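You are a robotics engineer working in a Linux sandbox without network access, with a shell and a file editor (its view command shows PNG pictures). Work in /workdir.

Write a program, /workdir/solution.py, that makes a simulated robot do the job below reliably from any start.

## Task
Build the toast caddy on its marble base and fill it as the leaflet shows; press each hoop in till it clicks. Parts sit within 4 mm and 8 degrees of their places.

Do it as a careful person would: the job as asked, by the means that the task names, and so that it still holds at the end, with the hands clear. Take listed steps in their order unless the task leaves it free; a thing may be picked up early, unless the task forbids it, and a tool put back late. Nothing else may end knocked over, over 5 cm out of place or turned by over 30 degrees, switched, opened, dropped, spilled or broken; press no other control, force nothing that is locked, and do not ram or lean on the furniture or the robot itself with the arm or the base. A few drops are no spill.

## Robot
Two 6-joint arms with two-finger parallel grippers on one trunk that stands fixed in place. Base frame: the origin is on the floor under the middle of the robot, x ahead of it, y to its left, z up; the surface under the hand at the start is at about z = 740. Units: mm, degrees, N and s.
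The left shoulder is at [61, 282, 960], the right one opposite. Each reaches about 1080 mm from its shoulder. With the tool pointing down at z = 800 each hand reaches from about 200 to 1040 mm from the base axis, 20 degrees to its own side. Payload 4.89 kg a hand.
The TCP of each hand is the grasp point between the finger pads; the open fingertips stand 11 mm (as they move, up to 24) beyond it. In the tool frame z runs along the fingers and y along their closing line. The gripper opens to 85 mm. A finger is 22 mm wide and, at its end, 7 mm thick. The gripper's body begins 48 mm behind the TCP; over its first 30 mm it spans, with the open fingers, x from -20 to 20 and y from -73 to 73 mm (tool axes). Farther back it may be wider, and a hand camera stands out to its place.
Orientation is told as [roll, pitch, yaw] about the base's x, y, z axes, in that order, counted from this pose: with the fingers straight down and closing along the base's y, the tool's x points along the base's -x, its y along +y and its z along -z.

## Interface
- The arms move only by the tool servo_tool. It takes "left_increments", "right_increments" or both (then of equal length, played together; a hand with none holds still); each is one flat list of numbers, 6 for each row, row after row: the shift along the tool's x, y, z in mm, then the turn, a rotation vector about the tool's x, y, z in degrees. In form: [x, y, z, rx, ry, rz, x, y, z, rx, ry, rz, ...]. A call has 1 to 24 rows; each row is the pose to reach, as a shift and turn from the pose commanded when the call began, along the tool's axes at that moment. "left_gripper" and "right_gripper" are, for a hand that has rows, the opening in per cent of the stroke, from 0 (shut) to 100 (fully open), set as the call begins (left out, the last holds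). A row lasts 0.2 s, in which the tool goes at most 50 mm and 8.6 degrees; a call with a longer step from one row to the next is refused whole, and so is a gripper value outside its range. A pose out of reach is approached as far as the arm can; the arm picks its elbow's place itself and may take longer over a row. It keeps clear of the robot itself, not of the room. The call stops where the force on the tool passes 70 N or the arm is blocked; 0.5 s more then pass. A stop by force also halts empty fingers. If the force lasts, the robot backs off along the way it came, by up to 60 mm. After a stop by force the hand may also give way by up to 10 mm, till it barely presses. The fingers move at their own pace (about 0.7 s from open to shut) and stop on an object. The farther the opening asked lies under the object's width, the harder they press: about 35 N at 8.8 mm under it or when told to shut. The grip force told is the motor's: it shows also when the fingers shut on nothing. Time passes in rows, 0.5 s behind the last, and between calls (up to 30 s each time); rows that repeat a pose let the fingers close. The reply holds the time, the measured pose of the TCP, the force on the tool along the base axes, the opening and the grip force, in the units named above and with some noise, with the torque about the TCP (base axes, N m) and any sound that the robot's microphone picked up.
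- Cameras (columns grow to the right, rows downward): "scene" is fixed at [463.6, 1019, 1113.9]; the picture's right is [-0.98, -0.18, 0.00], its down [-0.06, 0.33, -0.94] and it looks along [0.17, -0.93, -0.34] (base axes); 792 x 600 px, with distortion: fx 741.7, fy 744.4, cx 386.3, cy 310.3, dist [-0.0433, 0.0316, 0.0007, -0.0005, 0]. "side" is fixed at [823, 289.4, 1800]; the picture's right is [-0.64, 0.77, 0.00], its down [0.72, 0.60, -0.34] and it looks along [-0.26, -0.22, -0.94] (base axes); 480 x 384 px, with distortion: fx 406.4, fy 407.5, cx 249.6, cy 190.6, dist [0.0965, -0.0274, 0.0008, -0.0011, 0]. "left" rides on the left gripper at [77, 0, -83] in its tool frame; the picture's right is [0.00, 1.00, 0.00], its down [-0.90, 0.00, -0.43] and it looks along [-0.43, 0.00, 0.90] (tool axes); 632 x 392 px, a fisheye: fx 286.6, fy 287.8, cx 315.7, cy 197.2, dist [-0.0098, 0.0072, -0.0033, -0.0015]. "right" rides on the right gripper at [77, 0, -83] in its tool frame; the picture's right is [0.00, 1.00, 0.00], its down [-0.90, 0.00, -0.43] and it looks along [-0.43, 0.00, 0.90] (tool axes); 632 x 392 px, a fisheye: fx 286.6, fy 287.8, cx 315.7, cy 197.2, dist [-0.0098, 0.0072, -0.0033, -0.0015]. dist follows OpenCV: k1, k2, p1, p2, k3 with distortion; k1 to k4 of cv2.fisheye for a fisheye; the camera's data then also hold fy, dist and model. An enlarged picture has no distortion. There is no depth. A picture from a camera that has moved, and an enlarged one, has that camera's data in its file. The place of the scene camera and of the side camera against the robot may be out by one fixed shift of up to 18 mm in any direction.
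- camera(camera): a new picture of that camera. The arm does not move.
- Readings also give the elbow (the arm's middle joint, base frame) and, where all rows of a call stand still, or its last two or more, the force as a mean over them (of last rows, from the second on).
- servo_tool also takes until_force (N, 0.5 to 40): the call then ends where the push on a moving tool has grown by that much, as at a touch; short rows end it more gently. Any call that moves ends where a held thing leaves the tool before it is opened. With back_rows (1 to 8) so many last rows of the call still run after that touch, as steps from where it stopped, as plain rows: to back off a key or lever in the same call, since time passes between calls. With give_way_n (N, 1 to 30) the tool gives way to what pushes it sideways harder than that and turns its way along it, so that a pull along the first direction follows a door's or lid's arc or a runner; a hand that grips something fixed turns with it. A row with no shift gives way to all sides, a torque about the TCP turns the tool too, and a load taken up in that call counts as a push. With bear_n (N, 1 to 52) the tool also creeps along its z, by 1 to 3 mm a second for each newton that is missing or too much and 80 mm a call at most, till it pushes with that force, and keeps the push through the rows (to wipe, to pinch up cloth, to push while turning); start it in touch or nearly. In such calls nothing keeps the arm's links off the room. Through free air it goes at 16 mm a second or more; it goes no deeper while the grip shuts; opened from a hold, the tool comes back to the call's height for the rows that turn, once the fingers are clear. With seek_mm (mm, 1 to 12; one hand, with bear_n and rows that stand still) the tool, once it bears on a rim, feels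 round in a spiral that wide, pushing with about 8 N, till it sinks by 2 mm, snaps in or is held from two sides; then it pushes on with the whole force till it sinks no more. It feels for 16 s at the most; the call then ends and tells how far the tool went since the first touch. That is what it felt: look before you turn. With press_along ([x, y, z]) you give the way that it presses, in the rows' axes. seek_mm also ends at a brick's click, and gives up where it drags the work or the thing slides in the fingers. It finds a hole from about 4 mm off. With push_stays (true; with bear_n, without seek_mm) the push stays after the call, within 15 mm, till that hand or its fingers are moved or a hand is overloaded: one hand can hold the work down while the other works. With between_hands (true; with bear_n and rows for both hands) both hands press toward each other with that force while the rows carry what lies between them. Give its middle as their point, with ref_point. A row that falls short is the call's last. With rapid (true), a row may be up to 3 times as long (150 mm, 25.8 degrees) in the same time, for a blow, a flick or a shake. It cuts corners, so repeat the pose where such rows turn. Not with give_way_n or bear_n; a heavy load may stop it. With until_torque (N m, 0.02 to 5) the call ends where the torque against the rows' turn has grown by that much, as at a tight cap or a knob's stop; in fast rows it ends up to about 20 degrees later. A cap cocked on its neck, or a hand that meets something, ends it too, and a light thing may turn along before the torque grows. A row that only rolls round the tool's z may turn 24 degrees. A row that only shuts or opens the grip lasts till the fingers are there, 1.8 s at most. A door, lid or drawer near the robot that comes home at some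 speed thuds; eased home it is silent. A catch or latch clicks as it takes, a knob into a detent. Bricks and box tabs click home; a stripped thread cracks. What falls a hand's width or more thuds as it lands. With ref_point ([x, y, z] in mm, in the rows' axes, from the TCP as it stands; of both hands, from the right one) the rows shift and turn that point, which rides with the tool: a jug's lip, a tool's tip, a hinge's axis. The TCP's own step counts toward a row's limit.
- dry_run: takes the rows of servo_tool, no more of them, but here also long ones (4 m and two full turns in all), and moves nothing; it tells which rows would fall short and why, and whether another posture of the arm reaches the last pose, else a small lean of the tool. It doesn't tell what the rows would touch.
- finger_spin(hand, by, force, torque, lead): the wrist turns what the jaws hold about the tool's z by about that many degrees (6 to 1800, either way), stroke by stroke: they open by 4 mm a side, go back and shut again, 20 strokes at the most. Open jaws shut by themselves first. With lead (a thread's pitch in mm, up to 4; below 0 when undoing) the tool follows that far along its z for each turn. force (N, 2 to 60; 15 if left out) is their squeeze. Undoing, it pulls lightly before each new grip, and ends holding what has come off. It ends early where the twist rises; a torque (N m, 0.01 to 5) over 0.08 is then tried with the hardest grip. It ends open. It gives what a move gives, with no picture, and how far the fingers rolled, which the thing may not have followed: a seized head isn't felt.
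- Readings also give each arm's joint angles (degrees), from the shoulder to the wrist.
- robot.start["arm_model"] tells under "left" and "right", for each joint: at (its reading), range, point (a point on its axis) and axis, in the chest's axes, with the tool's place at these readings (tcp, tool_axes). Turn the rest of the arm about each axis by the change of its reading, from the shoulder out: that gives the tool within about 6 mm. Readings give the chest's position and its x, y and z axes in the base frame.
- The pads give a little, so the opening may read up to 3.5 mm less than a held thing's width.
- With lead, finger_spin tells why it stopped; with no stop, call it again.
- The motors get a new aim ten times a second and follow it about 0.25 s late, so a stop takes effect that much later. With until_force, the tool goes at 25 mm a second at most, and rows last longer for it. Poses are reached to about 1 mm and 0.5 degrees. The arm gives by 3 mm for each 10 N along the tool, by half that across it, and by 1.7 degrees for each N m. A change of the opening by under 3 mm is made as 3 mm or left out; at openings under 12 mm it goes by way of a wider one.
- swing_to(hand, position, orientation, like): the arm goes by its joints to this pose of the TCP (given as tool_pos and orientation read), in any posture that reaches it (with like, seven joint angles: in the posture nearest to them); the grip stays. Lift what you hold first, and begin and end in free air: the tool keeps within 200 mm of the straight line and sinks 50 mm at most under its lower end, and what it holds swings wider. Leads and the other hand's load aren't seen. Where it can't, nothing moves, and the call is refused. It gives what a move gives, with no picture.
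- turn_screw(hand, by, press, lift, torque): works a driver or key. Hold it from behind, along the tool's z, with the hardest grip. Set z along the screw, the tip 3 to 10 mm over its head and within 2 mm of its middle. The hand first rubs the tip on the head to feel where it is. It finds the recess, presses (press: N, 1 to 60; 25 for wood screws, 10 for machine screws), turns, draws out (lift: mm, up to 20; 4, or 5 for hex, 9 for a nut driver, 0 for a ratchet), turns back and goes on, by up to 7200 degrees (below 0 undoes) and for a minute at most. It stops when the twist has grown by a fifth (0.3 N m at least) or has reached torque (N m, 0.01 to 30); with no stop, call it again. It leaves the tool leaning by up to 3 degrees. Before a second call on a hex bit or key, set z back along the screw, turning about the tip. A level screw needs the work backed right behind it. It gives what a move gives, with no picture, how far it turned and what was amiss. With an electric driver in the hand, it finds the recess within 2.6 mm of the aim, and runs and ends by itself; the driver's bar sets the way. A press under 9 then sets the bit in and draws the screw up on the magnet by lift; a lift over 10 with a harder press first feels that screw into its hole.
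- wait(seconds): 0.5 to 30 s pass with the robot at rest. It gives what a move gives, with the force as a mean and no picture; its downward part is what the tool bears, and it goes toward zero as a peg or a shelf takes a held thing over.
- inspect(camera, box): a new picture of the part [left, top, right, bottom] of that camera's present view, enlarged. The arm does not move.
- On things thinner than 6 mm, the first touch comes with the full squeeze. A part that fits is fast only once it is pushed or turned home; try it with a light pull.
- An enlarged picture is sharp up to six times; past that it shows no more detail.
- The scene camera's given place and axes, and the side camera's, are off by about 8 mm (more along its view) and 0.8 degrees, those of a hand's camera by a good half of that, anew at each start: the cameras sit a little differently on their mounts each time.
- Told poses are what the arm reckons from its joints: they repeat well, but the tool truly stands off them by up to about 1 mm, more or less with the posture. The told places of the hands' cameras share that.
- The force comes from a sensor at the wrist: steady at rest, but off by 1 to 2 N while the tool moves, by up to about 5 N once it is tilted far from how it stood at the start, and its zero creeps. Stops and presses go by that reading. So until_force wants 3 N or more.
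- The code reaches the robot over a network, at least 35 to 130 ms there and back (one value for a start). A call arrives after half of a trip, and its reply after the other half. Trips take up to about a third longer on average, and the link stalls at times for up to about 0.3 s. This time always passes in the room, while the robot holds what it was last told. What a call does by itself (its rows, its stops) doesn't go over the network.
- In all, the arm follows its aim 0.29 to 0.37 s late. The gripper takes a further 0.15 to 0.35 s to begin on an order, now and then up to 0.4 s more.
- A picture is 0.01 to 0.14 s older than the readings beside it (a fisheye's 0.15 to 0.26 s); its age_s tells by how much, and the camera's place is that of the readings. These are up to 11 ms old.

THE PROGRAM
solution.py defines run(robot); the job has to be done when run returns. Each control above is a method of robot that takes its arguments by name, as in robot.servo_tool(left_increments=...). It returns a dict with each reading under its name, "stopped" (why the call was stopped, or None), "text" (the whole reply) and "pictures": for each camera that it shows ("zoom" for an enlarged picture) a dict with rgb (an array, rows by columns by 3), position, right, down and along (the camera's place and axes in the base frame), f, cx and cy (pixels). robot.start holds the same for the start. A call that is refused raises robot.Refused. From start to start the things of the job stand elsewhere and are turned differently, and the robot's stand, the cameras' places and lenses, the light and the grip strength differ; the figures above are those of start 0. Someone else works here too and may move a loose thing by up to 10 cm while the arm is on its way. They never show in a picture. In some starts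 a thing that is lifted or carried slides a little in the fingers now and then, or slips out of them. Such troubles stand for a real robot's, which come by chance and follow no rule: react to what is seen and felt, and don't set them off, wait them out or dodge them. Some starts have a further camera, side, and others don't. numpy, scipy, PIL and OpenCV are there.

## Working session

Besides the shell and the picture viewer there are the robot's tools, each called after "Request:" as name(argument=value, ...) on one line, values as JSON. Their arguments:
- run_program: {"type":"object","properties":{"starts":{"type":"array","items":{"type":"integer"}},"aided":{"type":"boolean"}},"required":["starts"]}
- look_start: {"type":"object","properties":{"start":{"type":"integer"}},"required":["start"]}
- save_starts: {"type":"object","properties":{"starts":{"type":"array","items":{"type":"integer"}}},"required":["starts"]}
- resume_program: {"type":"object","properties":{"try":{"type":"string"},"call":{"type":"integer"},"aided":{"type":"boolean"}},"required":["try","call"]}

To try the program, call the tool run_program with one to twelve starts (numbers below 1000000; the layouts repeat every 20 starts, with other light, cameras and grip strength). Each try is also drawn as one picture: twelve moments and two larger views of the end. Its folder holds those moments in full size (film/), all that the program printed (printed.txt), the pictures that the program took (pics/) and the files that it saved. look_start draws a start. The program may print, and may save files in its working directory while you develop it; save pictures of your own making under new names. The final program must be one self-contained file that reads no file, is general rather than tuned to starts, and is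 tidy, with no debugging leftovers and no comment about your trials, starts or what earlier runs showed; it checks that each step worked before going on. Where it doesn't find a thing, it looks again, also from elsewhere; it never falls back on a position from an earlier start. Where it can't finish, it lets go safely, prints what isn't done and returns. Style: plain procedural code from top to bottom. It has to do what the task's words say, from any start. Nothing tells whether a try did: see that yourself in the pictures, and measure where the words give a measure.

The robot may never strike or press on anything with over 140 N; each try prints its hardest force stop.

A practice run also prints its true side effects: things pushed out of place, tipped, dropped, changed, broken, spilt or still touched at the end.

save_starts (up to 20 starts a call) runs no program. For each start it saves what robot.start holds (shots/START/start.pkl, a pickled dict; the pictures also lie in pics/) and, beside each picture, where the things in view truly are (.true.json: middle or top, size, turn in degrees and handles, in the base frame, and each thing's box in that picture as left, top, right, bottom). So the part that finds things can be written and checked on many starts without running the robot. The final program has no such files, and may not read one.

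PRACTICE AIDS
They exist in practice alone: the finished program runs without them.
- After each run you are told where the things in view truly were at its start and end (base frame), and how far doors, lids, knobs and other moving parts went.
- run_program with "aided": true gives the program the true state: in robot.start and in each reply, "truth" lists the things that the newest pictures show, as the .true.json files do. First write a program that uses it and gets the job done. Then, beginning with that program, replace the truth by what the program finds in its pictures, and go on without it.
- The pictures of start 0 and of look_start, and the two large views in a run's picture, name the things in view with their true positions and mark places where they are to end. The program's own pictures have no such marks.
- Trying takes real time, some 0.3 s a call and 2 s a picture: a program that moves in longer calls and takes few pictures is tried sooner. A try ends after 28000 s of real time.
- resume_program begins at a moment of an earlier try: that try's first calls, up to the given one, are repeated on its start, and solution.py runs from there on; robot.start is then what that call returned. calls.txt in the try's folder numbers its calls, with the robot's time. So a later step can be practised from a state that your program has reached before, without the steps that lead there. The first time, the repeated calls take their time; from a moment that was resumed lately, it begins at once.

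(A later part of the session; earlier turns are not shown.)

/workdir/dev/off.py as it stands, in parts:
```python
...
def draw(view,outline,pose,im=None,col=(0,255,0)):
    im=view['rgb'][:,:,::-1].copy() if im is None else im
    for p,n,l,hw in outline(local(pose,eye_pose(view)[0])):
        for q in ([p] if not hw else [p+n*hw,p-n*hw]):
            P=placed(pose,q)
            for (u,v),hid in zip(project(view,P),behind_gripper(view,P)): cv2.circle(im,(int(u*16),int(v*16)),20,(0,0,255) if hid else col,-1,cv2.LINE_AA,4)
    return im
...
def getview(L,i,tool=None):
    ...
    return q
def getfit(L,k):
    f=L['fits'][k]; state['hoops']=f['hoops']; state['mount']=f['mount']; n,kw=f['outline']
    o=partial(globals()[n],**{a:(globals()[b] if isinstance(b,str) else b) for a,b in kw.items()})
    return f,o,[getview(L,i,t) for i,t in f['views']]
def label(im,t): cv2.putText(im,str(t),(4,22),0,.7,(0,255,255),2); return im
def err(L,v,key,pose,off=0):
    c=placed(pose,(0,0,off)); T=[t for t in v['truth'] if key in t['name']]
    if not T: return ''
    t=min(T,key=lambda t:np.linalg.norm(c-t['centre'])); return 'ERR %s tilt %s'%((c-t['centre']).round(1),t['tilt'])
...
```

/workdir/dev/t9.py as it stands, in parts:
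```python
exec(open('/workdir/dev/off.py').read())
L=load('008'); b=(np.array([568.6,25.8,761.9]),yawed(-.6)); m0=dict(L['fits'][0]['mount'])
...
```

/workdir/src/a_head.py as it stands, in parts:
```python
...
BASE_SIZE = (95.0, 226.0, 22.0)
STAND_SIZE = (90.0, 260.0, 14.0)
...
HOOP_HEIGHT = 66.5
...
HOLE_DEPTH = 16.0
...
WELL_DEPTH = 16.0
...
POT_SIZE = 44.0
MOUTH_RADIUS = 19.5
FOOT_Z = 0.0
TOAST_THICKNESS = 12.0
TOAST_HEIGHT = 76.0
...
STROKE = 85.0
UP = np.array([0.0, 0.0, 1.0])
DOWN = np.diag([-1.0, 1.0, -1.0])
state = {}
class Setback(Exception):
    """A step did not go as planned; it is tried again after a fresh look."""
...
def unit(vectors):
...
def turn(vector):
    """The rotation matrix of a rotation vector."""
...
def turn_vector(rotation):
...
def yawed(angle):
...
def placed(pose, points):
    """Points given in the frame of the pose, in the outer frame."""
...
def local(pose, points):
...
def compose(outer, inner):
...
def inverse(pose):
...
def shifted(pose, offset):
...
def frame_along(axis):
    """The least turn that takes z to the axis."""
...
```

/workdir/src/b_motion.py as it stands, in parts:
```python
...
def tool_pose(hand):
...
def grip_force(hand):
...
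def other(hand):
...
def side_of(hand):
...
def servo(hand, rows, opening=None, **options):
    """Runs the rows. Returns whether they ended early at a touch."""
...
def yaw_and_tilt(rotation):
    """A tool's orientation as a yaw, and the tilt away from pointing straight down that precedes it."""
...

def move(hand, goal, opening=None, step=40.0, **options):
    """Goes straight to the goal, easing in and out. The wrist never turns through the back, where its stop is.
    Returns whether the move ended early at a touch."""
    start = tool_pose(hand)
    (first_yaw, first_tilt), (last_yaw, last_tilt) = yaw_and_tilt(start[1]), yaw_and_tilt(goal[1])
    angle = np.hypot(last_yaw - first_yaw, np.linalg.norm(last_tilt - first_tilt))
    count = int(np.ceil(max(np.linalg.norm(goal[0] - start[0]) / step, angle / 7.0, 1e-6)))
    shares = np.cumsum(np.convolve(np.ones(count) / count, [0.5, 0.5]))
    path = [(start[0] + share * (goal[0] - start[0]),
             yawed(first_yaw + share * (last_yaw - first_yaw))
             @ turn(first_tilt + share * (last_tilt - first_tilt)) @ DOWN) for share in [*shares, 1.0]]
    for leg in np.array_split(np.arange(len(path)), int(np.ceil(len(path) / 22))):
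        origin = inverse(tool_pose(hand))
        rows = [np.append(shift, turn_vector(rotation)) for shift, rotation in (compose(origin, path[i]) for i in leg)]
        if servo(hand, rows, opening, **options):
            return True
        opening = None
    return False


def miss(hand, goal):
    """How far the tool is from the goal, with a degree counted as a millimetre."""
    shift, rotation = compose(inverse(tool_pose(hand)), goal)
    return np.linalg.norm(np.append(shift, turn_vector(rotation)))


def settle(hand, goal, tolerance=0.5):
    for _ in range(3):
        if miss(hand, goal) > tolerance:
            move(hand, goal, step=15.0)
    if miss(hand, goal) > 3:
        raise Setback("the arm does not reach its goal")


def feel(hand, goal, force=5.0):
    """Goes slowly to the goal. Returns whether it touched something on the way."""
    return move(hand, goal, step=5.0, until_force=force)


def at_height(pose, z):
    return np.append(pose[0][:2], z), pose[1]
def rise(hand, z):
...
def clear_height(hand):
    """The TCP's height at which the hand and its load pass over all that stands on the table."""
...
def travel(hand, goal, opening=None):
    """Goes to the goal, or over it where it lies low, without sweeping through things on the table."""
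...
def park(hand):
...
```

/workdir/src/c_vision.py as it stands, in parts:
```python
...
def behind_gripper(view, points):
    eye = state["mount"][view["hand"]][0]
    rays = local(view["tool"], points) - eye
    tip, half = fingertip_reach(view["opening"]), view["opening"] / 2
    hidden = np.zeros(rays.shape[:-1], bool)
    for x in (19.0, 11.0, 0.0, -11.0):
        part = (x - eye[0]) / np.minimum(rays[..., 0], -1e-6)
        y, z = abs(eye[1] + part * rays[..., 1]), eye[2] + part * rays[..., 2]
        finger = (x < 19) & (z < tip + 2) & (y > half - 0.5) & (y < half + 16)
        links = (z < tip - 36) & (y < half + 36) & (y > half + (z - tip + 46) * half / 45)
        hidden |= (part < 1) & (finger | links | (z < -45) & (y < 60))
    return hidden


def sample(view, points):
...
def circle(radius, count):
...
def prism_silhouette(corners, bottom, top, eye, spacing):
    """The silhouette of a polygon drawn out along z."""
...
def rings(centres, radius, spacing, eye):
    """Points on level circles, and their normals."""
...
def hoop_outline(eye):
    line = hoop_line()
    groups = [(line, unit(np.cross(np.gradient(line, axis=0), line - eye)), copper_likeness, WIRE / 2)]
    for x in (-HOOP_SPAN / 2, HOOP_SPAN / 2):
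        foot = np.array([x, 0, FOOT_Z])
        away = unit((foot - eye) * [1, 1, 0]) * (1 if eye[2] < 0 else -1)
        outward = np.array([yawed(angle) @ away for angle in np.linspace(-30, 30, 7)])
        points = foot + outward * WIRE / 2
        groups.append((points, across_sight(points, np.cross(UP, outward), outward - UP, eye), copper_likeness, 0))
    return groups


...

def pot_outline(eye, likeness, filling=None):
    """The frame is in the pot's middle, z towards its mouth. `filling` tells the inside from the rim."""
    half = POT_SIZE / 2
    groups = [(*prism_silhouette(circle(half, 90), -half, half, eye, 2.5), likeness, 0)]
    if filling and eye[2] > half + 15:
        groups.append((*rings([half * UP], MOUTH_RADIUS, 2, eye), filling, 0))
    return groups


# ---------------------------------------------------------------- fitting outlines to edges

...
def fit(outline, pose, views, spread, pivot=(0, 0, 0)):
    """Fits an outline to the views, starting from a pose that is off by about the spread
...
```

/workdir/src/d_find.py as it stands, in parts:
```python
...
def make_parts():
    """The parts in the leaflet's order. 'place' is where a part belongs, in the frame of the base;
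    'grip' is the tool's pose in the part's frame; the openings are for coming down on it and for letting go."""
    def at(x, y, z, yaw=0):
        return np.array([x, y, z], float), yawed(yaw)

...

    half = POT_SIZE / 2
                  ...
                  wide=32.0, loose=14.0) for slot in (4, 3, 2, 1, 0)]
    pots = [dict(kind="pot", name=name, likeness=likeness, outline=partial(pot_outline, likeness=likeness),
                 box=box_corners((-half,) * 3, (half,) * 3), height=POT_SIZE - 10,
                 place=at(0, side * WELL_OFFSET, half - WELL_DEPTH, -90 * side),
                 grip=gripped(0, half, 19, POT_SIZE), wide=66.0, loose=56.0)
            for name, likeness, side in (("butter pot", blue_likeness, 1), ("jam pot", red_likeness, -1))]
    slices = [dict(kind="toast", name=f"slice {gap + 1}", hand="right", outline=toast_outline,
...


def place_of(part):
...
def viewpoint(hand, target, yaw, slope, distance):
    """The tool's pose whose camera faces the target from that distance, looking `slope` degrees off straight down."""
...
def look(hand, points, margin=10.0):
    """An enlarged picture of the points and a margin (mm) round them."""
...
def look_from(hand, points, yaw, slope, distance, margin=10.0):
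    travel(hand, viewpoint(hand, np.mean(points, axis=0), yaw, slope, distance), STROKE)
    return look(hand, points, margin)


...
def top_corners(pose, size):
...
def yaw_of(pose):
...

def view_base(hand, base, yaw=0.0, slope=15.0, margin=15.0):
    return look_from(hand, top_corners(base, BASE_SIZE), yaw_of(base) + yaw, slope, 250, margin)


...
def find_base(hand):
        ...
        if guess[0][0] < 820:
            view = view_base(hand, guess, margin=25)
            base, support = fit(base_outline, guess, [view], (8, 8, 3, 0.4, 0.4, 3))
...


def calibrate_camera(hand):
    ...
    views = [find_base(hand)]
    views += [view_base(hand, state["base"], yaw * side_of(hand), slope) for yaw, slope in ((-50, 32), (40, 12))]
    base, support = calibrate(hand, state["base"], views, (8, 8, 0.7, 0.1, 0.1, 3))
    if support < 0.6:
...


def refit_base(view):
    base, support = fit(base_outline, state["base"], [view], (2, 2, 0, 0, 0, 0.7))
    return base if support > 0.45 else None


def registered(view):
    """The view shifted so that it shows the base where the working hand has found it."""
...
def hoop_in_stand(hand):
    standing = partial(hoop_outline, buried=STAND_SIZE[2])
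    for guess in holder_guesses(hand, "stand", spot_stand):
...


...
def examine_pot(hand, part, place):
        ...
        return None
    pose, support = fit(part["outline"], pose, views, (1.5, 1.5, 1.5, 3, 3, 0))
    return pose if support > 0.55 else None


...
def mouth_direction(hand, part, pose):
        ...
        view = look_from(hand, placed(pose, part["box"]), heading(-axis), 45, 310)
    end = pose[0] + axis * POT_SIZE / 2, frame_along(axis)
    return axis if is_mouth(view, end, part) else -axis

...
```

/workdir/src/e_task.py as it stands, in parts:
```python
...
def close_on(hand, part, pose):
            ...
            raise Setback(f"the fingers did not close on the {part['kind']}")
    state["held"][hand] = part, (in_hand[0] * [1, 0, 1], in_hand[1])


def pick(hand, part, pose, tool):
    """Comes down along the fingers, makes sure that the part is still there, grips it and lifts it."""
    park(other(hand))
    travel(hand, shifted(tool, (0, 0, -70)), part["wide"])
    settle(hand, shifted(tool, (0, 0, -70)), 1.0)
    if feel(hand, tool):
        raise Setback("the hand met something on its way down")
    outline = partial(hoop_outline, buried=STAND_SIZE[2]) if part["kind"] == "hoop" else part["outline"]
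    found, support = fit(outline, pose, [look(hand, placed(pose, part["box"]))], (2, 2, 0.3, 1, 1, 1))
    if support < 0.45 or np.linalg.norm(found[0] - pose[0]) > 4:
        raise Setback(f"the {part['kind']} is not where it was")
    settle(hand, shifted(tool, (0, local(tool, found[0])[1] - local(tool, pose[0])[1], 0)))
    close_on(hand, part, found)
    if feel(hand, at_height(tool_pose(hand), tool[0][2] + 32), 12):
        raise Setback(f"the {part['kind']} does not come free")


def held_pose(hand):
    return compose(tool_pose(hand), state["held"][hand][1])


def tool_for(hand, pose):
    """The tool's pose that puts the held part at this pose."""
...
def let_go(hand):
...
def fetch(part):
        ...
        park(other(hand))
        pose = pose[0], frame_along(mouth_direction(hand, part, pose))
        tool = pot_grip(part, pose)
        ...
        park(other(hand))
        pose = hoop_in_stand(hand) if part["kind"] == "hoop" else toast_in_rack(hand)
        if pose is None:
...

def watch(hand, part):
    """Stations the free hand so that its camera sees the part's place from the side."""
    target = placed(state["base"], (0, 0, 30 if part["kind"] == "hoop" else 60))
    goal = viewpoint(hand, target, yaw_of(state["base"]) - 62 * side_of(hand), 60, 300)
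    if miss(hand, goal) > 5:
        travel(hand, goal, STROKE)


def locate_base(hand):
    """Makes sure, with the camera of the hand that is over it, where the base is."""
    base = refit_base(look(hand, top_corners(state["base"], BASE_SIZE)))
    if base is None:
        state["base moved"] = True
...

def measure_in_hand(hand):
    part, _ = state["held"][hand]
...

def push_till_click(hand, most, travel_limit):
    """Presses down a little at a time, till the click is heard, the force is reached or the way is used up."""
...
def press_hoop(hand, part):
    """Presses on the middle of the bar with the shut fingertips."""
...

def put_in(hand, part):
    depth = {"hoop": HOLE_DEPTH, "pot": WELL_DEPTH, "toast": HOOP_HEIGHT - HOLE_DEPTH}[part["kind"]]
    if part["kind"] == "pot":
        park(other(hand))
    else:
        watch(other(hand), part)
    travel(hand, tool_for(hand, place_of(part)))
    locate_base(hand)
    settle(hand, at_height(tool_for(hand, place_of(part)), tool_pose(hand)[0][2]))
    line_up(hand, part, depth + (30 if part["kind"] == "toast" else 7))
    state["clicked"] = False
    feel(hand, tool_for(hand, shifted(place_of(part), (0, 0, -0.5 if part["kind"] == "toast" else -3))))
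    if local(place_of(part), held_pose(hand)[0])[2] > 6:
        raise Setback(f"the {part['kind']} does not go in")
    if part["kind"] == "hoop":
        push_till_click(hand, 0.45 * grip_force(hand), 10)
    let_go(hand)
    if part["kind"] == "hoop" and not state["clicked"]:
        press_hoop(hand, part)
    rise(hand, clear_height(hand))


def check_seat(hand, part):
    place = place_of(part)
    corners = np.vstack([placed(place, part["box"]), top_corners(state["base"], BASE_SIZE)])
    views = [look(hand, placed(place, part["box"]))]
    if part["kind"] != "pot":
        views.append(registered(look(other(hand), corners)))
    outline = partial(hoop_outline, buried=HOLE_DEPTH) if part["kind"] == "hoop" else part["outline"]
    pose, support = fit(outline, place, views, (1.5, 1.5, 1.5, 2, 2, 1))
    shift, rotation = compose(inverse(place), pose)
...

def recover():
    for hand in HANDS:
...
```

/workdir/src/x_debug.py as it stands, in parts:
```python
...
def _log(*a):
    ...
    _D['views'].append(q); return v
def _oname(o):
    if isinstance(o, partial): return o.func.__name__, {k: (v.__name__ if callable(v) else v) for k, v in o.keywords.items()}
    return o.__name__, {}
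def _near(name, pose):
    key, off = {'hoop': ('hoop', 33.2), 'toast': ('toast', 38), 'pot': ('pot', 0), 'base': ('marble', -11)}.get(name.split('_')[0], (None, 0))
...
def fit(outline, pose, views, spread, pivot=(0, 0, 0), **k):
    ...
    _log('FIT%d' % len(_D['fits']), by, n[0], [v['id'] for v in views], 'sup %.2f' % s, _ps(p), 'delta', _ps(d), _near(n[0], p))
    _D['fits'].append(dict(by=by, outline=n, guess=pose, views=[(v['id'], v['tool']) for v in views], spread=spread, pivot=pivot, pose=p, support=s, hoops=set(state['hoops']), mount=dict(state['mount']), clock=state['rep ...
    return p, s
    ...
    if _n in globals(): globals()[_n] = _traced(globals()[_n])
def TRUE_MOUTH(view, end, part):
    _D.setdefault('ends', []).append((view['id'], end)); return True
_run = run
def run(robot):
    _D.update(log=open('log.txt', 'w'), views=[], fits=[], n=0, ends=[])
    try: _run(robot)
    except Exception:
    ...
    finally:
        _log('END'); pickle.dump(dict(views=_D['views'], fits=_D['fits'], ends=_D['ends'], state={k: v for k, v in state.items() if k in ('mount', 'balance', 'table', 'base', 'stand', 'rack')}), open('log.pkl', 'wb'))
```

```bash
cd /workdir && python3 - <<'EOF'
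def sub(f,a,b,c=1):
    s=open(f).read(); assert a in s,(f,a); open(f,'w').write(s.replace(a,b) if c==0 else s.replace(a,b,c))
def between(f,a,b,new):
    s=open(f).read(); i=s.index(a); j=s.index(b,i) if b else len(s); open(f,'w').write(s[:i]+new+s[j:])
B='src/b_motion.py'; C='src/c_vision.py'; D='src/d_find.py'; E='src/e_task.py'
sub('src/a_head.py','FOOT_Z = 0.0\n','')
sub(C,'np.array([x, 0, FOOT_Z])','np.array([x, 0, 0.5])')
sub(C,'''(z < -45) & (y < 60))
''','''(z < -45) & (y < 60))
    if "load" in view:
        hidden |= np.linalg.norm(np.cross(unit(rays), view["load"] - eye), axis=-1) < 0.66 * POT_SIZE
''')
between(C,'def pot_outline','# ---------------------------------------------------------------- fitting','''def mouth_outline(eye, filling):
    """The inner edge of a pot's rim; `filling` is the likeness that tells the inside from the rim."""
    return [(*rings([POT_SIZE / 2 * UP], MOUTH_RADIUS, 2, eye), filling, 0)]


def pot_outline(eye, likeness, filling=None):
    """The frame is in the pot's middle, z towards its mouth."""
    half = POT_SIZE / 2
    groups = [(*prism_silhouette(circle(half, 90), -half, half, eye, 2.5), likeness, 0)]
    return groups + (mouth_outline(eye, filling) if filling and eye[2] > half + 15 else [])


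''')
between(B,'def move(','def feel(','''def move(hand, goal, opening=None, step=40.0, **options):
    """Goes straight to the goal, easing in and out, and leaves out what is finer than the arm can do.
    The wrist never turns through the back, where its stop is. Returns whether the move ended early at a touch."""
    start = tool_pose(hand)
    shift = np.where(abs(goal[0] - start[0]) > 0.4, goal[0] - start[0], 0)
    rotation = goal[1] if np.linalg.norm(turn_vector(start[1].T @ goal[1])) > 0.45 else start[1]
    (first_yaw, first_tilt), (last_yaw, last_tilt) = yaw_and_tilt(start[1]), yaw_and_tilt(rotation)
    angle = np.hypot(last_yaw - first_yaw, np.linalg.norm(last_tilt - first_tilt))
    count = int(np.ceil(max(np.linalg.norm(shift) / step, angle / 7.0, 1e-6)))
    shares = np.cumsum(np.convolve(np.ones(count) / count, [0.5, 0.5]))
    path = [(start[0] + share * shift,
             yawed(first_yaw + share * (last_yaw - first_yaw))
             @ turn(first_tilt + share * (last_tilt - first_tilt)) @ DOWN) for share in [*shares, 1.0]]
    for leg in np.array_split(np.arange(len(path)), int(np.ceil(len(path) / 22))):
        origin = inverse(tool_pose(hand))
        rows = [np.append(shift, turn_vector(rotation)) for shift, rotation in (compose(origin, path[i]) for i in leg)]
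        if servo(hand, rows, opening, **options):
            return True
        opening = None
    return False


def miss(hand, goal):
    """How far the tool is from the goal, with a degree counted as a millimetre."""
    shift, rotation = compose(inverse(tool_pose(hand)), goal)
    return np.linalg.norm(np.append(shift, turn_vector(rotation)))


def settle(hand, goal, tolerance=1.3):
    for _ in range(2):
        if miss(hand, goal) > tolerance:
            move(hand, goal, step=15.0)
    if miss(hand, goal) > 3:
        raise Setback("the arm does not reach its goal")


def moved_by(hand, shift):
    position, rotation = tool_pose(hand)
    return position + shift, rotation


''')
open(B,'a').write('''

def make_room(hand, point):
    """Parks the other hand if it is in the way of this one's work at the point."""
    if side_of(hand) * (point[1] - tool_pose(other(hand))[0][1]) < 260:
        park(other(hand))
''')
sub(D,'''pots = [dict(kind="pot", name=name, likeness=likeness, outline=partial(pot_outline, likeness=likeness),
''','''pots = [dict(kind="pot", name=name, likeness=likeness, filling=filling,
                 outline=partial(pot_outline, likeness=likeness, filling=filling),
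''')
sub(D,'''for name, likeness, side in (("butter pot", blue_likeness, 1), ("jam pot", red_likeness, -1))]''','''for name, likeness, filling, side in (("butter pot", blue_likeness, warmth, 1),
                                                  ("jam pot", red_likeness, darkness, -1))]''')
sub(D,'''    travel(hand, viewpoint(hand, np.mean(points, axis=0), yaw, slope, distance), STROKE)
''','''    goal = viewpoint(hand, np.mean(points, axis=0), yaw, slope, distance)
    make_room(hand, goal[0])
    travel(hand, goal, STROKE)
''')
sub(D,'''def view_base(hand, base, yaw=0.0, slope=15.0, margin=15.0):
    return look_from(hand, top_corners(base, BASE_SIZE), yaw_of(base) + yaw, slope, 250, margin)
''','''def view_base(hand, base, yaw, slope, distance, margin=15.0):
    return look_from(hand, top_corners(base, BASE_SIZE), yaw_of(base) + yaw, slope, distance, margin)
''')
sub(D,'view_base(hand, guess, margin=25)','view_base(hand, guess, 0, 10, 280, 25)')
sub(D,'''    views += [view_base(hand, state["base"], yaw * side_of(hand), slope) for yaw, slope in ((-50, 32), (40, 12))]
''','''    views += [view_base(hand, state["base"], yaw * side_of(hand), slope, distance)
              for yaw, slope, distance in ((70, 18, 200), (0, 24, 210), (-70, 36, 390))]
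''')
sub(D,'''def refit_base(view):
''','''def refit_base(view):
    part, in_hand = state["held"].get(view["hand"], (None, None))
    if part and part["kind"] == "pot":
        view = dict(view, load=in_hand[0])
''')
sub(D,'standing = partial(hoop_outline, buried=STAND_SIZE[2])','standing = above(hoop_outline, STAND_SIZE[2] + 2)')
sub(D,'''fit(part["outline"], pose, views, (1.5, 1.5, 1.5, 3, 3, 0))''','''fit(partial(part["outline"], filling=None), pose, views, (1.5, 1.5, 1.5, 3, 3, 0))''')
between(D,'    end = pose[0] + axis','',"""    _, support = fit(partial(mouth_outline, filling=part["filling"]), (pose[0], frame_along(axis)), [view],
                     (1, 1, 0.3, 0, 0, 0))
    return axis if support > 0.65 else -axis
""")
between(E,'def pick(','def held_pose','''def pick(hand, part, pose, tool):
    """Comes down along the fingers, makes sure that the part is still there, grips it and lifts it."""
    make_room(hand, tool[0])
    travel(hand, shifted(tool, (0, 0, -65)), part["wide"])
    settle(hand, shifted(tool, (0, 0, -65)), 3.0)
    if feel(hand, tool):
        raise Setback("the hand met something on its way down")
    outline = above(hoop_outline, STAND_SIZE[2] + 2) if part["kind"] == "hoop" else part["outline"]
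    found, support = fit(outline, pose, [look(hand, placed(pose, part["box"]))], (1, 1, 0.1, 1, 0.3, 1))
    if support < 0.45 or np.linalg.norm(found[0] - pose[0]) > 4:
        raise Setback(f"the {part['kind']} is not where it was")
    aside = local(tool_pose(hand), placed(found, local(pose, placed(tool, (0, 0, 12)))))[1]
    if abs(aside) > 1.2:
        move(hand, shifted(tool_pose(hand), (0, aside, 0)))
    close_on(hand, part, found)
    if feel(hand, moved_by(hand, 32 * UP), 12):
        raise Setback(f"the {part['kind']} does not come free")


''')
sub(E,'''    state["held"][hand] = part, (in_hand[0] * [1, 0, 1], in_hand[1])''','''    state["held"][hand] = part, in_hand''')
sub(E,'''        park(other(hand))
        pose = pose[0], frame''','''        pose = pose[0], frame''')
sub(E,'''        park(other(hand))
        pose = hoop_in''','''        pose = hoop_in''')
between(E,'def watch(','def locate_base','''def watch(hand, part):
    """Stations the free hand so that its camera sees the part's place from the side."""
    if part["kind"] == "pot":
        target, yaw = placed(place_of(part), (0, 0, 20)), 25
    else:
        target, yaw = placed(state["base"], (0, 0, 30 if part["kind"] == "hoop" else 60)), 62
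    goal = viewpoint(hand, target, yaw_of(state["base"]) - yaw * side_of(hand), 58, 305)
    if miss(hand, goal) > 5:
        travel(hand, goal, STROKE)


''')
between(E,'def measure_in_hand','def push_till_click','''def two_views(hand, part, pose):
    """The part and the base as both cameras see them. The base's pose is taken anew from the hand's own view."""
    corners = np.vstack([placed(pose, part["box"]), top_corners(state["base"], BASE_SIZE)])
    own = look(hand, corners)
    state["base"] = refit_base(own) or state["base"]
    return [own, registered(look(other(hand), corners))]


def measure_in_hand(hand):
    part, _ = state["held"][hand]
    pose = held_pose(hand)
    pivot = local(pose, placed(tool_pose(hand), (0, 0, 12)))
    pose, support = fit(part["outline"], pose, two_views(hand, part, pose), (2, 1.2, 2, 2, 4, 1), pivot)
    if support < 0.45:
        raise Setback(f"the {part['kind']} is not seen in the hand")
    state["held"][hand] = part, compose(inverse(tool_pose(hand)), pose)


def line_up(hand, part, gap):
    """Brings the held part to `gap` over its place, and corrects for how it sits in the fingers."""
    if feel(hand, tool_for(hand, shifted(place_of(part), (0, 0, gap)))):
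        raise Setback(f"the {part['kind']} met something over its place")
    for _ in range(3):
        measure_in_hand(hand)
        goal = tool_for(hand, shifted(place_of(part), (0, 0, gap)))
        error = miss(hand, goal)
        settle(hand, goal)
        if error < 4:
            break
    foot = (0, 0, part["box"][0, 2])
    for _ in range(3):
        shift = (placed(place_of(part), foot) - placed(held_pose(hand), foot)) * [1, 1, 0]
        if np.linalg.norm(shift) > 0.72:
            move(hand, moved_by(hand, shift))


''')
between(E,'def put_in','def recover','''def put_in(hand, part):
    gap = {"hoop": HOLE_DEPTH + 7, "pot": WELL_DEPTH + 7, "toast": HOOP_HEIGHT - HOLE_DEPTH + 30}[part["kind"]]
    watch(other(hand), part)
    travel(hand, tool_for(hand, place_of(part)))
    locate_base(hand)
    line_up(hand, part, gap)
    state["clicked"] = False
    height = local(place_of(part), held_pose(hand)[0])[2]
    feel(hand, moved_by(hand, -(height + (0.5 if part["kind"] == "toast" else 3)) * UP))
    if local(place_of(part), held_pose(hand)[0])[2] > 6:
        raise Setback(f"the {part['kind']} does not go in")
    if part["kind"] == "hoop":
        push_till_click(hand, 0.45 * grip_force(hand), 10)
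    let_go(hand)
    if part["kind"] == "hoop" and not state["clicked"]:
        press_hoop(hand, part)
    rise(hand, clear_height(hand))


def check_seat(hand, part):
    views = two_views(hand, part, place_of(part))
    place = place_of(part)
    outline = above(part["outline"], 2 - part["place"][0][2])
    pose, support = fit(outline, place, views, (1.5, 1.5, 1.5, 2, 2, 1))
    shift, rotation = compose(inverse(place), pose)
    if support < 0.35 or np.linalg.norm(shift) > 3 or np.linalg.norm(turn_vector(rotation)) > 6:
        raise Setback(f"the {part['kind']} does not sit in its place")


''')
X='src/x_debug.py'
between(X,'def _oname','def _near','''_above = above
def above(outline, level):
    f = _above(outline, level); f.inner = (outline, level); return f
def _oname(o):
    if hasattr(o, 'inner'): n, k = _oname(o.inner[0]); return n, dict(k, above=o.inner[1])
    if isinstance(o, partial): return o.func.__name__, {k: (v.__name__ if callable(v) else v) for k, v in o.keywords.items()}
    return o.__name__, {}
''')
between(X,'def TRUE_MOUTH','_run = run','')
sub(X,"views=[(v['id'], v['tool']) for v in views]","views=[(v['id'], v['tool']) for v in views], load=[v.get('load') for v in views]")
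sub(X,"_log('END');","_log('END', 'real %.0f s cpu %.0f s' % (time.time() - t0, time.process_time() - c0));")
sub(X,"    try: _run(robot)","    t0, c0 = time.time(), time.process_time()\n    try: _run(robot)")
between('dev/off.py','def getfit','def label','''def getfit(L,k):
    f=L['fits'][k]; state['hoops']=f['hoops']; state['mount']=f['mount']; n,kw=f['outline']; kw=dict(kw); lv=kw.pop('above',None); kw.pop('buried',None)
    o=partial(globals()[n],**{a:(globals()[b] if isinstance(b,str) else b) for a,b in kw.items()})
    V=[getview(L,i,t) for i,t in f['views']]
    for v,l in zip(V,f.get('load',[])):
        if l is not None: v['load']=l
    return f,(o if lv is None else above(o,lv)),V
''')
sub('dev/off.py','[p] if not hw else','[p] if not hw else')
EOF
./build.sh
```

```text
1381 solution.py
```

Request:
run_program(starts=[0,1,4,9], aided=true)

```text
start 0: the program ran to its end; ended at 500 s after 298 calls; force stops 4, the hardest at 114 N; side effects: caddy jam is still touched; picture: runs/010_start0/film.png
truly, at the start (base frame, mm): marble caddy base middle [670.0, 97.0, 751.0], turned -4.0 degrees; red jam pot middle [499.0, 416.0, 762.0], turned -93.0 degrees; blue butter pot middle [599.0, 571.0, 762.0], turned -144.0 degrees; toast triangle middle [675.0, -106.0, 788.0], turned 0.0 degrees; toast triangle middle [675.0, -172.0, 788.0], turned 0.0 degrees; toast triangle middle [675.0, -238.0, 788.0], turned 0.0 degrees; toast triangle middle [675.0, -304.0, 788.0], turned 0.0 degrees; copper hoop middle [634.0, 485.0, 783.0], turned 0.0 degrees; copper hoop middle [634.0, 435.0, 783.0], turned 0.0 degrees; copper hoop middle [634.0, 385.0, 783.0], turned 0.0 degrees; copper hoop middle [634.0, 335.0, 783.0], turned 0.0 degrees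; copper hoop middle [634.0, 285.0, 783.0], turned 0.0 degrees; blue cooling board middle [694.0, -205.0, 759.0], turned -90.0 degrees; black parts board middle [694.0, 385.0, 752.0], turned -90.0 degrees; napkin middle [676.0, -470.0, 763.0], its own corners [[683.0, -485.0, 741.0], [739.0, -551.0, 745.0], [752.0, -479.0, 771.0], [557.0, -383.0, 743.0]], 23% lying open; leaflet middle [959.0, 113.0, 873.0], turned -93.0 degrees
truly, at the end (base frame, mm): marble caddy base middle [669.0, 96.0, 751.0], turned -4.0 degrees; red jam pot middle [517.0, 55.0, 892.0], turned -132.0 degrees; blue butter pot middle [599.0, 571.0, 762.0], turned -144.0 degrees; toast triangle middle [675.0, -106.0, 788.0], turned 0.0 degrees; toast triangle middle [675.0, -172.0, 788.0], turned 0.0 degrees; toast triangle middle [675.0, -238.0, 788.0], turned 0.0 degrees; toast triangle middle [675.0, -304.0, 788.0], turned 0.0 degrees; copper hoop middle [666.0, 48.0, 779.0], turned -4.0 degrees; copper hoop middle [667.0, 72.0, 779.0], turned -4.0 degrees; copper hoop middle [669.0, 96.0, 779.0], turned -4.0 degrees; copper hoop middle [671.0, 120.0, 779.0], turned -4.0 degrees; copper hoop middle [673.0, 144.0, 779.0], turned -4.0 degrees; blue cooling board middle [694.0, -205.0, 759.0], turned -90.0 degrees; black parts board middle [694.0, 385.0, 752.0], turned -90.0 degrees; leaflet middle [959.0, 113.0, 873.0], turned -93.0 degrees
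278 butter pot: the butter pot is not to be seen
341 butter pot: the butter pot is not to be seen
398 butter pot: the butter pot is not to be seen
449 butter pot: the butter pot is not to be seen
449 not done: butter pot
489 jam pot: stopped in row 17 (left hand): the force on the tool passed its limit at 114 N (the readings are from after the stop) (hand on the other arm); the commanded pose is now the measured one
492 jam pot: stopped in row 15 (right hand): the force on the tool passed its limit at 73 N (the readings are from after the stop) (hand on the other arm); the commanded pose is now the measured one
498 jam pot: stopped in row 11 (left hand): the force on the tool passed its limit at 84 N (the readings are from after the stop) (hand on the other arm); the commanded pose is now the measured one
500 jam pot: stopped in row 5 (left hand): the force on the tool passed its limit at 93 N (the readings are from after the stop) (hand on the other arm); the commanded pose is now the measured one
500 not done: jam pot

start 1: the program ran to its end; ended at 287 s after 173 calls; force stops 1, the hardest at 84 N; side effects: caddy jam is still touched; picture: runs/010_start1/film.png
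truly, at the start (base frame, mm): marble caddy base middle [654.0, -17.0, 751.0], turned 2.0 degrees; red jam pot middle [776.0, 102.0, 762.0], turned 2.0 degrees; blue butter pot middle [775.0, 313.0, 772.0], turned 8.0 degrees; toast triangle middle [674.0, -207.0, 788.0], turned 0.0 degrees; toast triangle middle [674.0, -273.0, 788.0], turned 0.0 degrees; toast triangle middle [674.0, -339.0, 788.0], turned 0.0 degrees; toast triangle middle [674.0, -405.0, 788.0], turned 0.0 degrees; copper hoop middle [623.0, 396.0, 783.0], turned 1.0 degrees; copper hoop middle [625.0, 346.0, 783.0], turned 1.0 degrees; copper hoop middle [626.0, 296.0, 783.0], turned 1.0 degrees; copper hoop middle [627.0, 246.0, 783.0], turned 1.0 degrees; copper hoop middle [628.0, 196.0, 783.0], turned 1.0 degrees; black parts board middle [686.0, 297.0, 752.0], turned -89.0 degrees; blue cooling board middle [693.0, -306.0, 759.0], turned -90.0 degrees; napkin middle [676.0, -570.0, 763.0], its own corners [[683.0, -585.0, 741.0], [739.0, -651.0, 745.0], [752.0, -579.0, 771.0], [557.0, -483.0, 743.0]], 23% lying open; leaflet middle [954.0, -4.0, 873.0], turned -90.0 degrees
truly, at the end (base frame, mm): marble caddy base middle [653.0, -17.0, 751.0], turned 2.0 degrees; red jam pot middle [598.0, -38.0, 911.0], turned 118.0 degrees; blue butter pot middle [649.0, 66.0, 768.0], turned -79.0 degrees; toast triangle middle [674.0, -207.0, 788.0], turned 0.0 degrees; toast triangle middle [674.0, -273.0, 788.0], turned 0.0 degrees; toast triangle middle [674.0, -339.0, 788.0], turned 0.0 degrees; toast triangle middle [674.0, -405.0, 788.0], turned 0.0 degrees; copper hoop middle [552.0, 378.0, 758.0], turned 87.0 degrees; copper hoop middle [654.0, -41.0, 779.0], turned 2.0 degrees; copper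 hoop middle [653.0, -17.0, 779.0], turned 2.0 degrees; copper hoop middle [652.0, 7.0, 779.0], turned 2.0 degrees; copper hoop middle [651.0, 31.0, 779.0], turned 2.0 degrees; blue cooling board middle [693.0, -306.0, 759.0], turned -90.0 degrees; leaflet middle [954.0, -4.0, 873.0], turned -90.0 degrees; black parts board middle [686.0, 297.0, 752.0], turned -89.0 degrees
182 hoop 5: the hoop slipped out of the fingers
185 hoop 5: no hoop is to be seen
186 hoop 5: no hoop is to be seen
188 hoop 5: no hoop is to be seen
188 not done: hoop 5
278 jam pot: stopped in row 16 (right hand): the force on the tool passed its limit at 84 N (the readings are from after the stop) (hand on the other arm); the commanded pose is now the measured one
^^^^^^^^^^^^^^^^^^^^^^^^^^
  File "solution.py", line 250, in travel
    move(hand, at_height(goal, max(goal[0][2], clear_height(hand))), opening)
    ~~~~^^^^^^^^^^^^^^^^^^^^^^^^^^^^^^^^^^^^^^^^^^^^^^^^^^^^^^^^^^^^^^^^^^^^^
  File "solution.py", line 202, in move
    if servo(hand, rows, opening, **options):
       ~~~~~^^^^^^^^^^^^^^^^^^^^^^^^^^^^^^^^
  File "solution.py", line 164, in servo
    reply = command("servo_tool", **options)
  File "solution.py", line 1334, in command
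    r = _command(control, **k); _D['n'] = _D.get('n', 0) + 1
  File "solution.py", line 132, in command
    reply = getattr(state["robot"], control)(**arguments)
    return self._answer()
           ~~~~~~~~~~~~^^
Refused: row 1 steps farther than a row can; nothing moved

start 4: the program ran to its end; ended at 337 s after 199 calls; force stops 1, the hardest at 84 N; side effects: caddy left is still touched; caddy jam is still touched; picture: runs/010_start4/film.png
truly, at the start (base frame, mm): marble caddy base middle [645.0, -5.0, 751.0], turned 11.0 degrees; red jam pot middle [501.0, 173.0, 762.0], turned 91.0 degrees; blue butter pot middle [529.0, 255.0, 768.0], turned 83.0 degrees; toast triangle middle [665.0, -202.0, 788.0], turned -3.0 degrees; toast triangle middle [661.0, -268.0, 788.0], turned -3.0 degrees; toast triangle middle [657.0, -334.0, 788.0], turned -3.0 degrees; toast triangle middle [653.0, -400.0, 788.0], turned -3.0 degrees; copper hoop middle [634.0, 385.0, 783.0], turned 0.0 degrees; copper hoop middle [634.0, 335.0, 783.0], turned 0.0 degrees; copper hoop middle [634.0, 285.0, 783.0], turned 0.0 degrees; copper hoop middle [634.0, 235.0, 783.0], turned 0.0 degrees; copper hoop middle [634.0, 185.0, 783.0], turned 0.0 degrees; blue cooling board middle [678.0, -302.0, 759.0], turned -93.0 degrees; black parts board middle [694.0, 285.0, 752.0], turned -90.0 degrees; napkin middle [676.0, -570.0, 763.0], its own corners [[683.0, -585.0, 741.0], [739.0, -651.0, 745.0], [752.0, -579.0, 771.0], [557.0, -483.0, 743.0]], 23% lying open
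truly, at the end (base frame, mm): marble caddy base middle [645.0, -5.0, 751.0], turned 11.0 degrees; red jam pot middle [659.0, -84.0, 937.0], turned -178.0 degrees; blue butter pot middle [629.0, 77.0, 768.0], turned 2.0 degrees; toast triangle middle [665.0, -202.0, 788.0], turned -3.0 degrees; toast triangle middle [661.0, -268.0, 788.0], turned -3.0 degrees; toast triangle middle [657.0, -334.0, 788.0], turned -3.0 degrees; toast triangle middle [653.0, -400.0, 788.0], turned -3.0 degrees; copper hoop middle [654.0, -52.0, 779.0], turned 11.0 degrees; copper hoop middle [649.0, -29.0, 779.0], turned 11.0 degrees; copper hoop middle [645.0, -5.0, 779.0], turned 11.0 degrees; copper hoop middle [640.0, 19.0, 779.0], turned 11.0 degrees; copper hoop middle [636.0, 42.0, 779.0], turned 11.0 degrees; blue cooling board middle [678.0, -302.0, 759.0], turned -93.0 degrees; leaflet middle [959.0, 6.0, 873.0], turned -93.0 degrees; black parts board middle [707.0, 282.0, 752.0], turned -90.0 degrees; napkin middle [676.0, -570.0, 763.0], its own corners [[683.0, -585.0, 741.0], [739.0, -651.0, 745.0], [752.0, -579.0, 771.0], [557.0, -483.0, 743.0]], 23% lying open
148 hoop 4: the hoop slipped out of the fingers
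198 hoop 5: the hoop slipped out of the fingers
321 jam pot: stopped in row 17 (left hand): the force on the tool passed its limit at 84 N (the readings are from after the stop) (hand on the other arm); the commanded pose is now the measured one
335 jam pot: stopped in row 18 (left hand): the arm was blocked (forearm on something outside); the commanded pose is now the measured one
336 jam pot: stopped in row 3 (left hand): the arm was blocked (forearm on something outside); the commanded pose is now the measured one
337 jam pot: stopped in row 3 (left hand): the arm was blocked (forearm on something outside); the commanded pose is now the measured one
337 not done: jam pot

start 9: the program ran to its end; ended at 251 s after 149 calls; force stops 4, the hardest at 106 N; side effects: caddy butter is still touched; picture: runs/010_start9/film.png
truly, at the start (base frame, mm): marble caddy base middle [598.0, 51.0, 751.0], turned -18.0 degrees; red jam pot middle [759.0, 23.0, 762.0], turned 3.0 degrees; blue butter pot middle [446.0, 405.0, 762.0], turned -95.0 degrees; toast triangle middle [625.0, -156.0, 788.0], turned 0.0 degrees; toast triangle middle [625.0, -222.0, 788.0], turned 0.0 degrees; toast triangle middle [625.0, -288.0, 788.0], turned 0.0 degrees; toast triangle middle [625.0, -354.0, 788.0], turned 0.0 degrees; copper hoop middle [582.0, 465.0, 783.0], turned -2.0 degrees; copper hoop middle [580.0, 415.0, 783.0], turned -2.0 degrees; copper hoop middle [578.0, 365.0, 783.0], turned -2.0 degrees; copper hoop middle [576.0, 315.0, 783.0], turned -2.0 degrees; copper hoop middle [574.0, 265.0, 783.0], turned -2.0 degrees; black parts board middle [638.0, 363.0, 752.0], turned -92.0 degrees; blue cooling board middle [644.0, -255.0, 759.0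], turned -90.0 degrees; napkin middle [626.0, -520.0, 763.0], its own corners [[633.0, -535.0, 741.0], [689.0, -601.0, 745.0], [702.0, -529.0, 771.0], [507.0, -433.0, 743.0]], 23% lying open; leaflet middle [900.0, 56.0, 873.0], turned -90.0 degrees
truly, at the end (base frame, mm): marble caddy base middle [597.0, 51.0, 751.0], turned -18.0 degrees; red jam pot middle [759.0, 23.0, 762.0], turned 3.0 degrees; blue butter pot middle [479.0, 81.0, 887.0], turned 113.0 degrees; toast triangle middle [625.0, -156.0, 788.0], turned 0.0 degrees; toast triangle middle [625.0, -222.0, 788.0], turned 0.0 degrees; toast triangle middle [625.0, -288.0, 788.0], turned 0.0 degrees; toast triangle middle [625.0, -354.0, 788.0], turned 0.0 degrees; copper hoop middle [582.0, 5.0, 779.0], turned -18.0 degrees; copper hoop middle [590.0, 28.0, 779.0], turned -18.0 degrees; copper hoop middle [597.0, 51.0, 779.0], turned -18.0 degrees; copper hoop middle [605.0, 74.0, 779.0], turned -18.0 degrees; copper hoop middle [612.0, 97.0, 779.0], turned -17.0 degrees; black parts board middle [638.0, 363.0, 752.0], turned -92.0 degrees; blue cooling board middle [644.0, -255.0, 759.0], turned -90.0 degrees; leaflet middle [900.0, 56.0, 873.0], turned -90.0 degrees
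242 butter pot: stopped in row 17 (left hand): the force on the tool passed its limit at 106 N (the readings are from after the stop) (hand on the other arm); the commanded pose is now the measured one
244 butter pot: stopped in row 8 (left hand): the force on the tool passed its limit at 83 N (the readings are from after the stop) (hand on the other arm); the commanded pose is now the measured one
247 butter pot: stopped in row 8 (left hand): the force on the tool passed its limit at 78 N (the readings are from after the stop) (hand on the other arm); the commanded pose is now the measured one
249 butter pot: stopped in row 8 (right hand): the force on the tool passed its limit at 74 N (the readings are from after the stop) (hand on the other arm); the commanded pose is now the measured one
250 not done: butter pot
```

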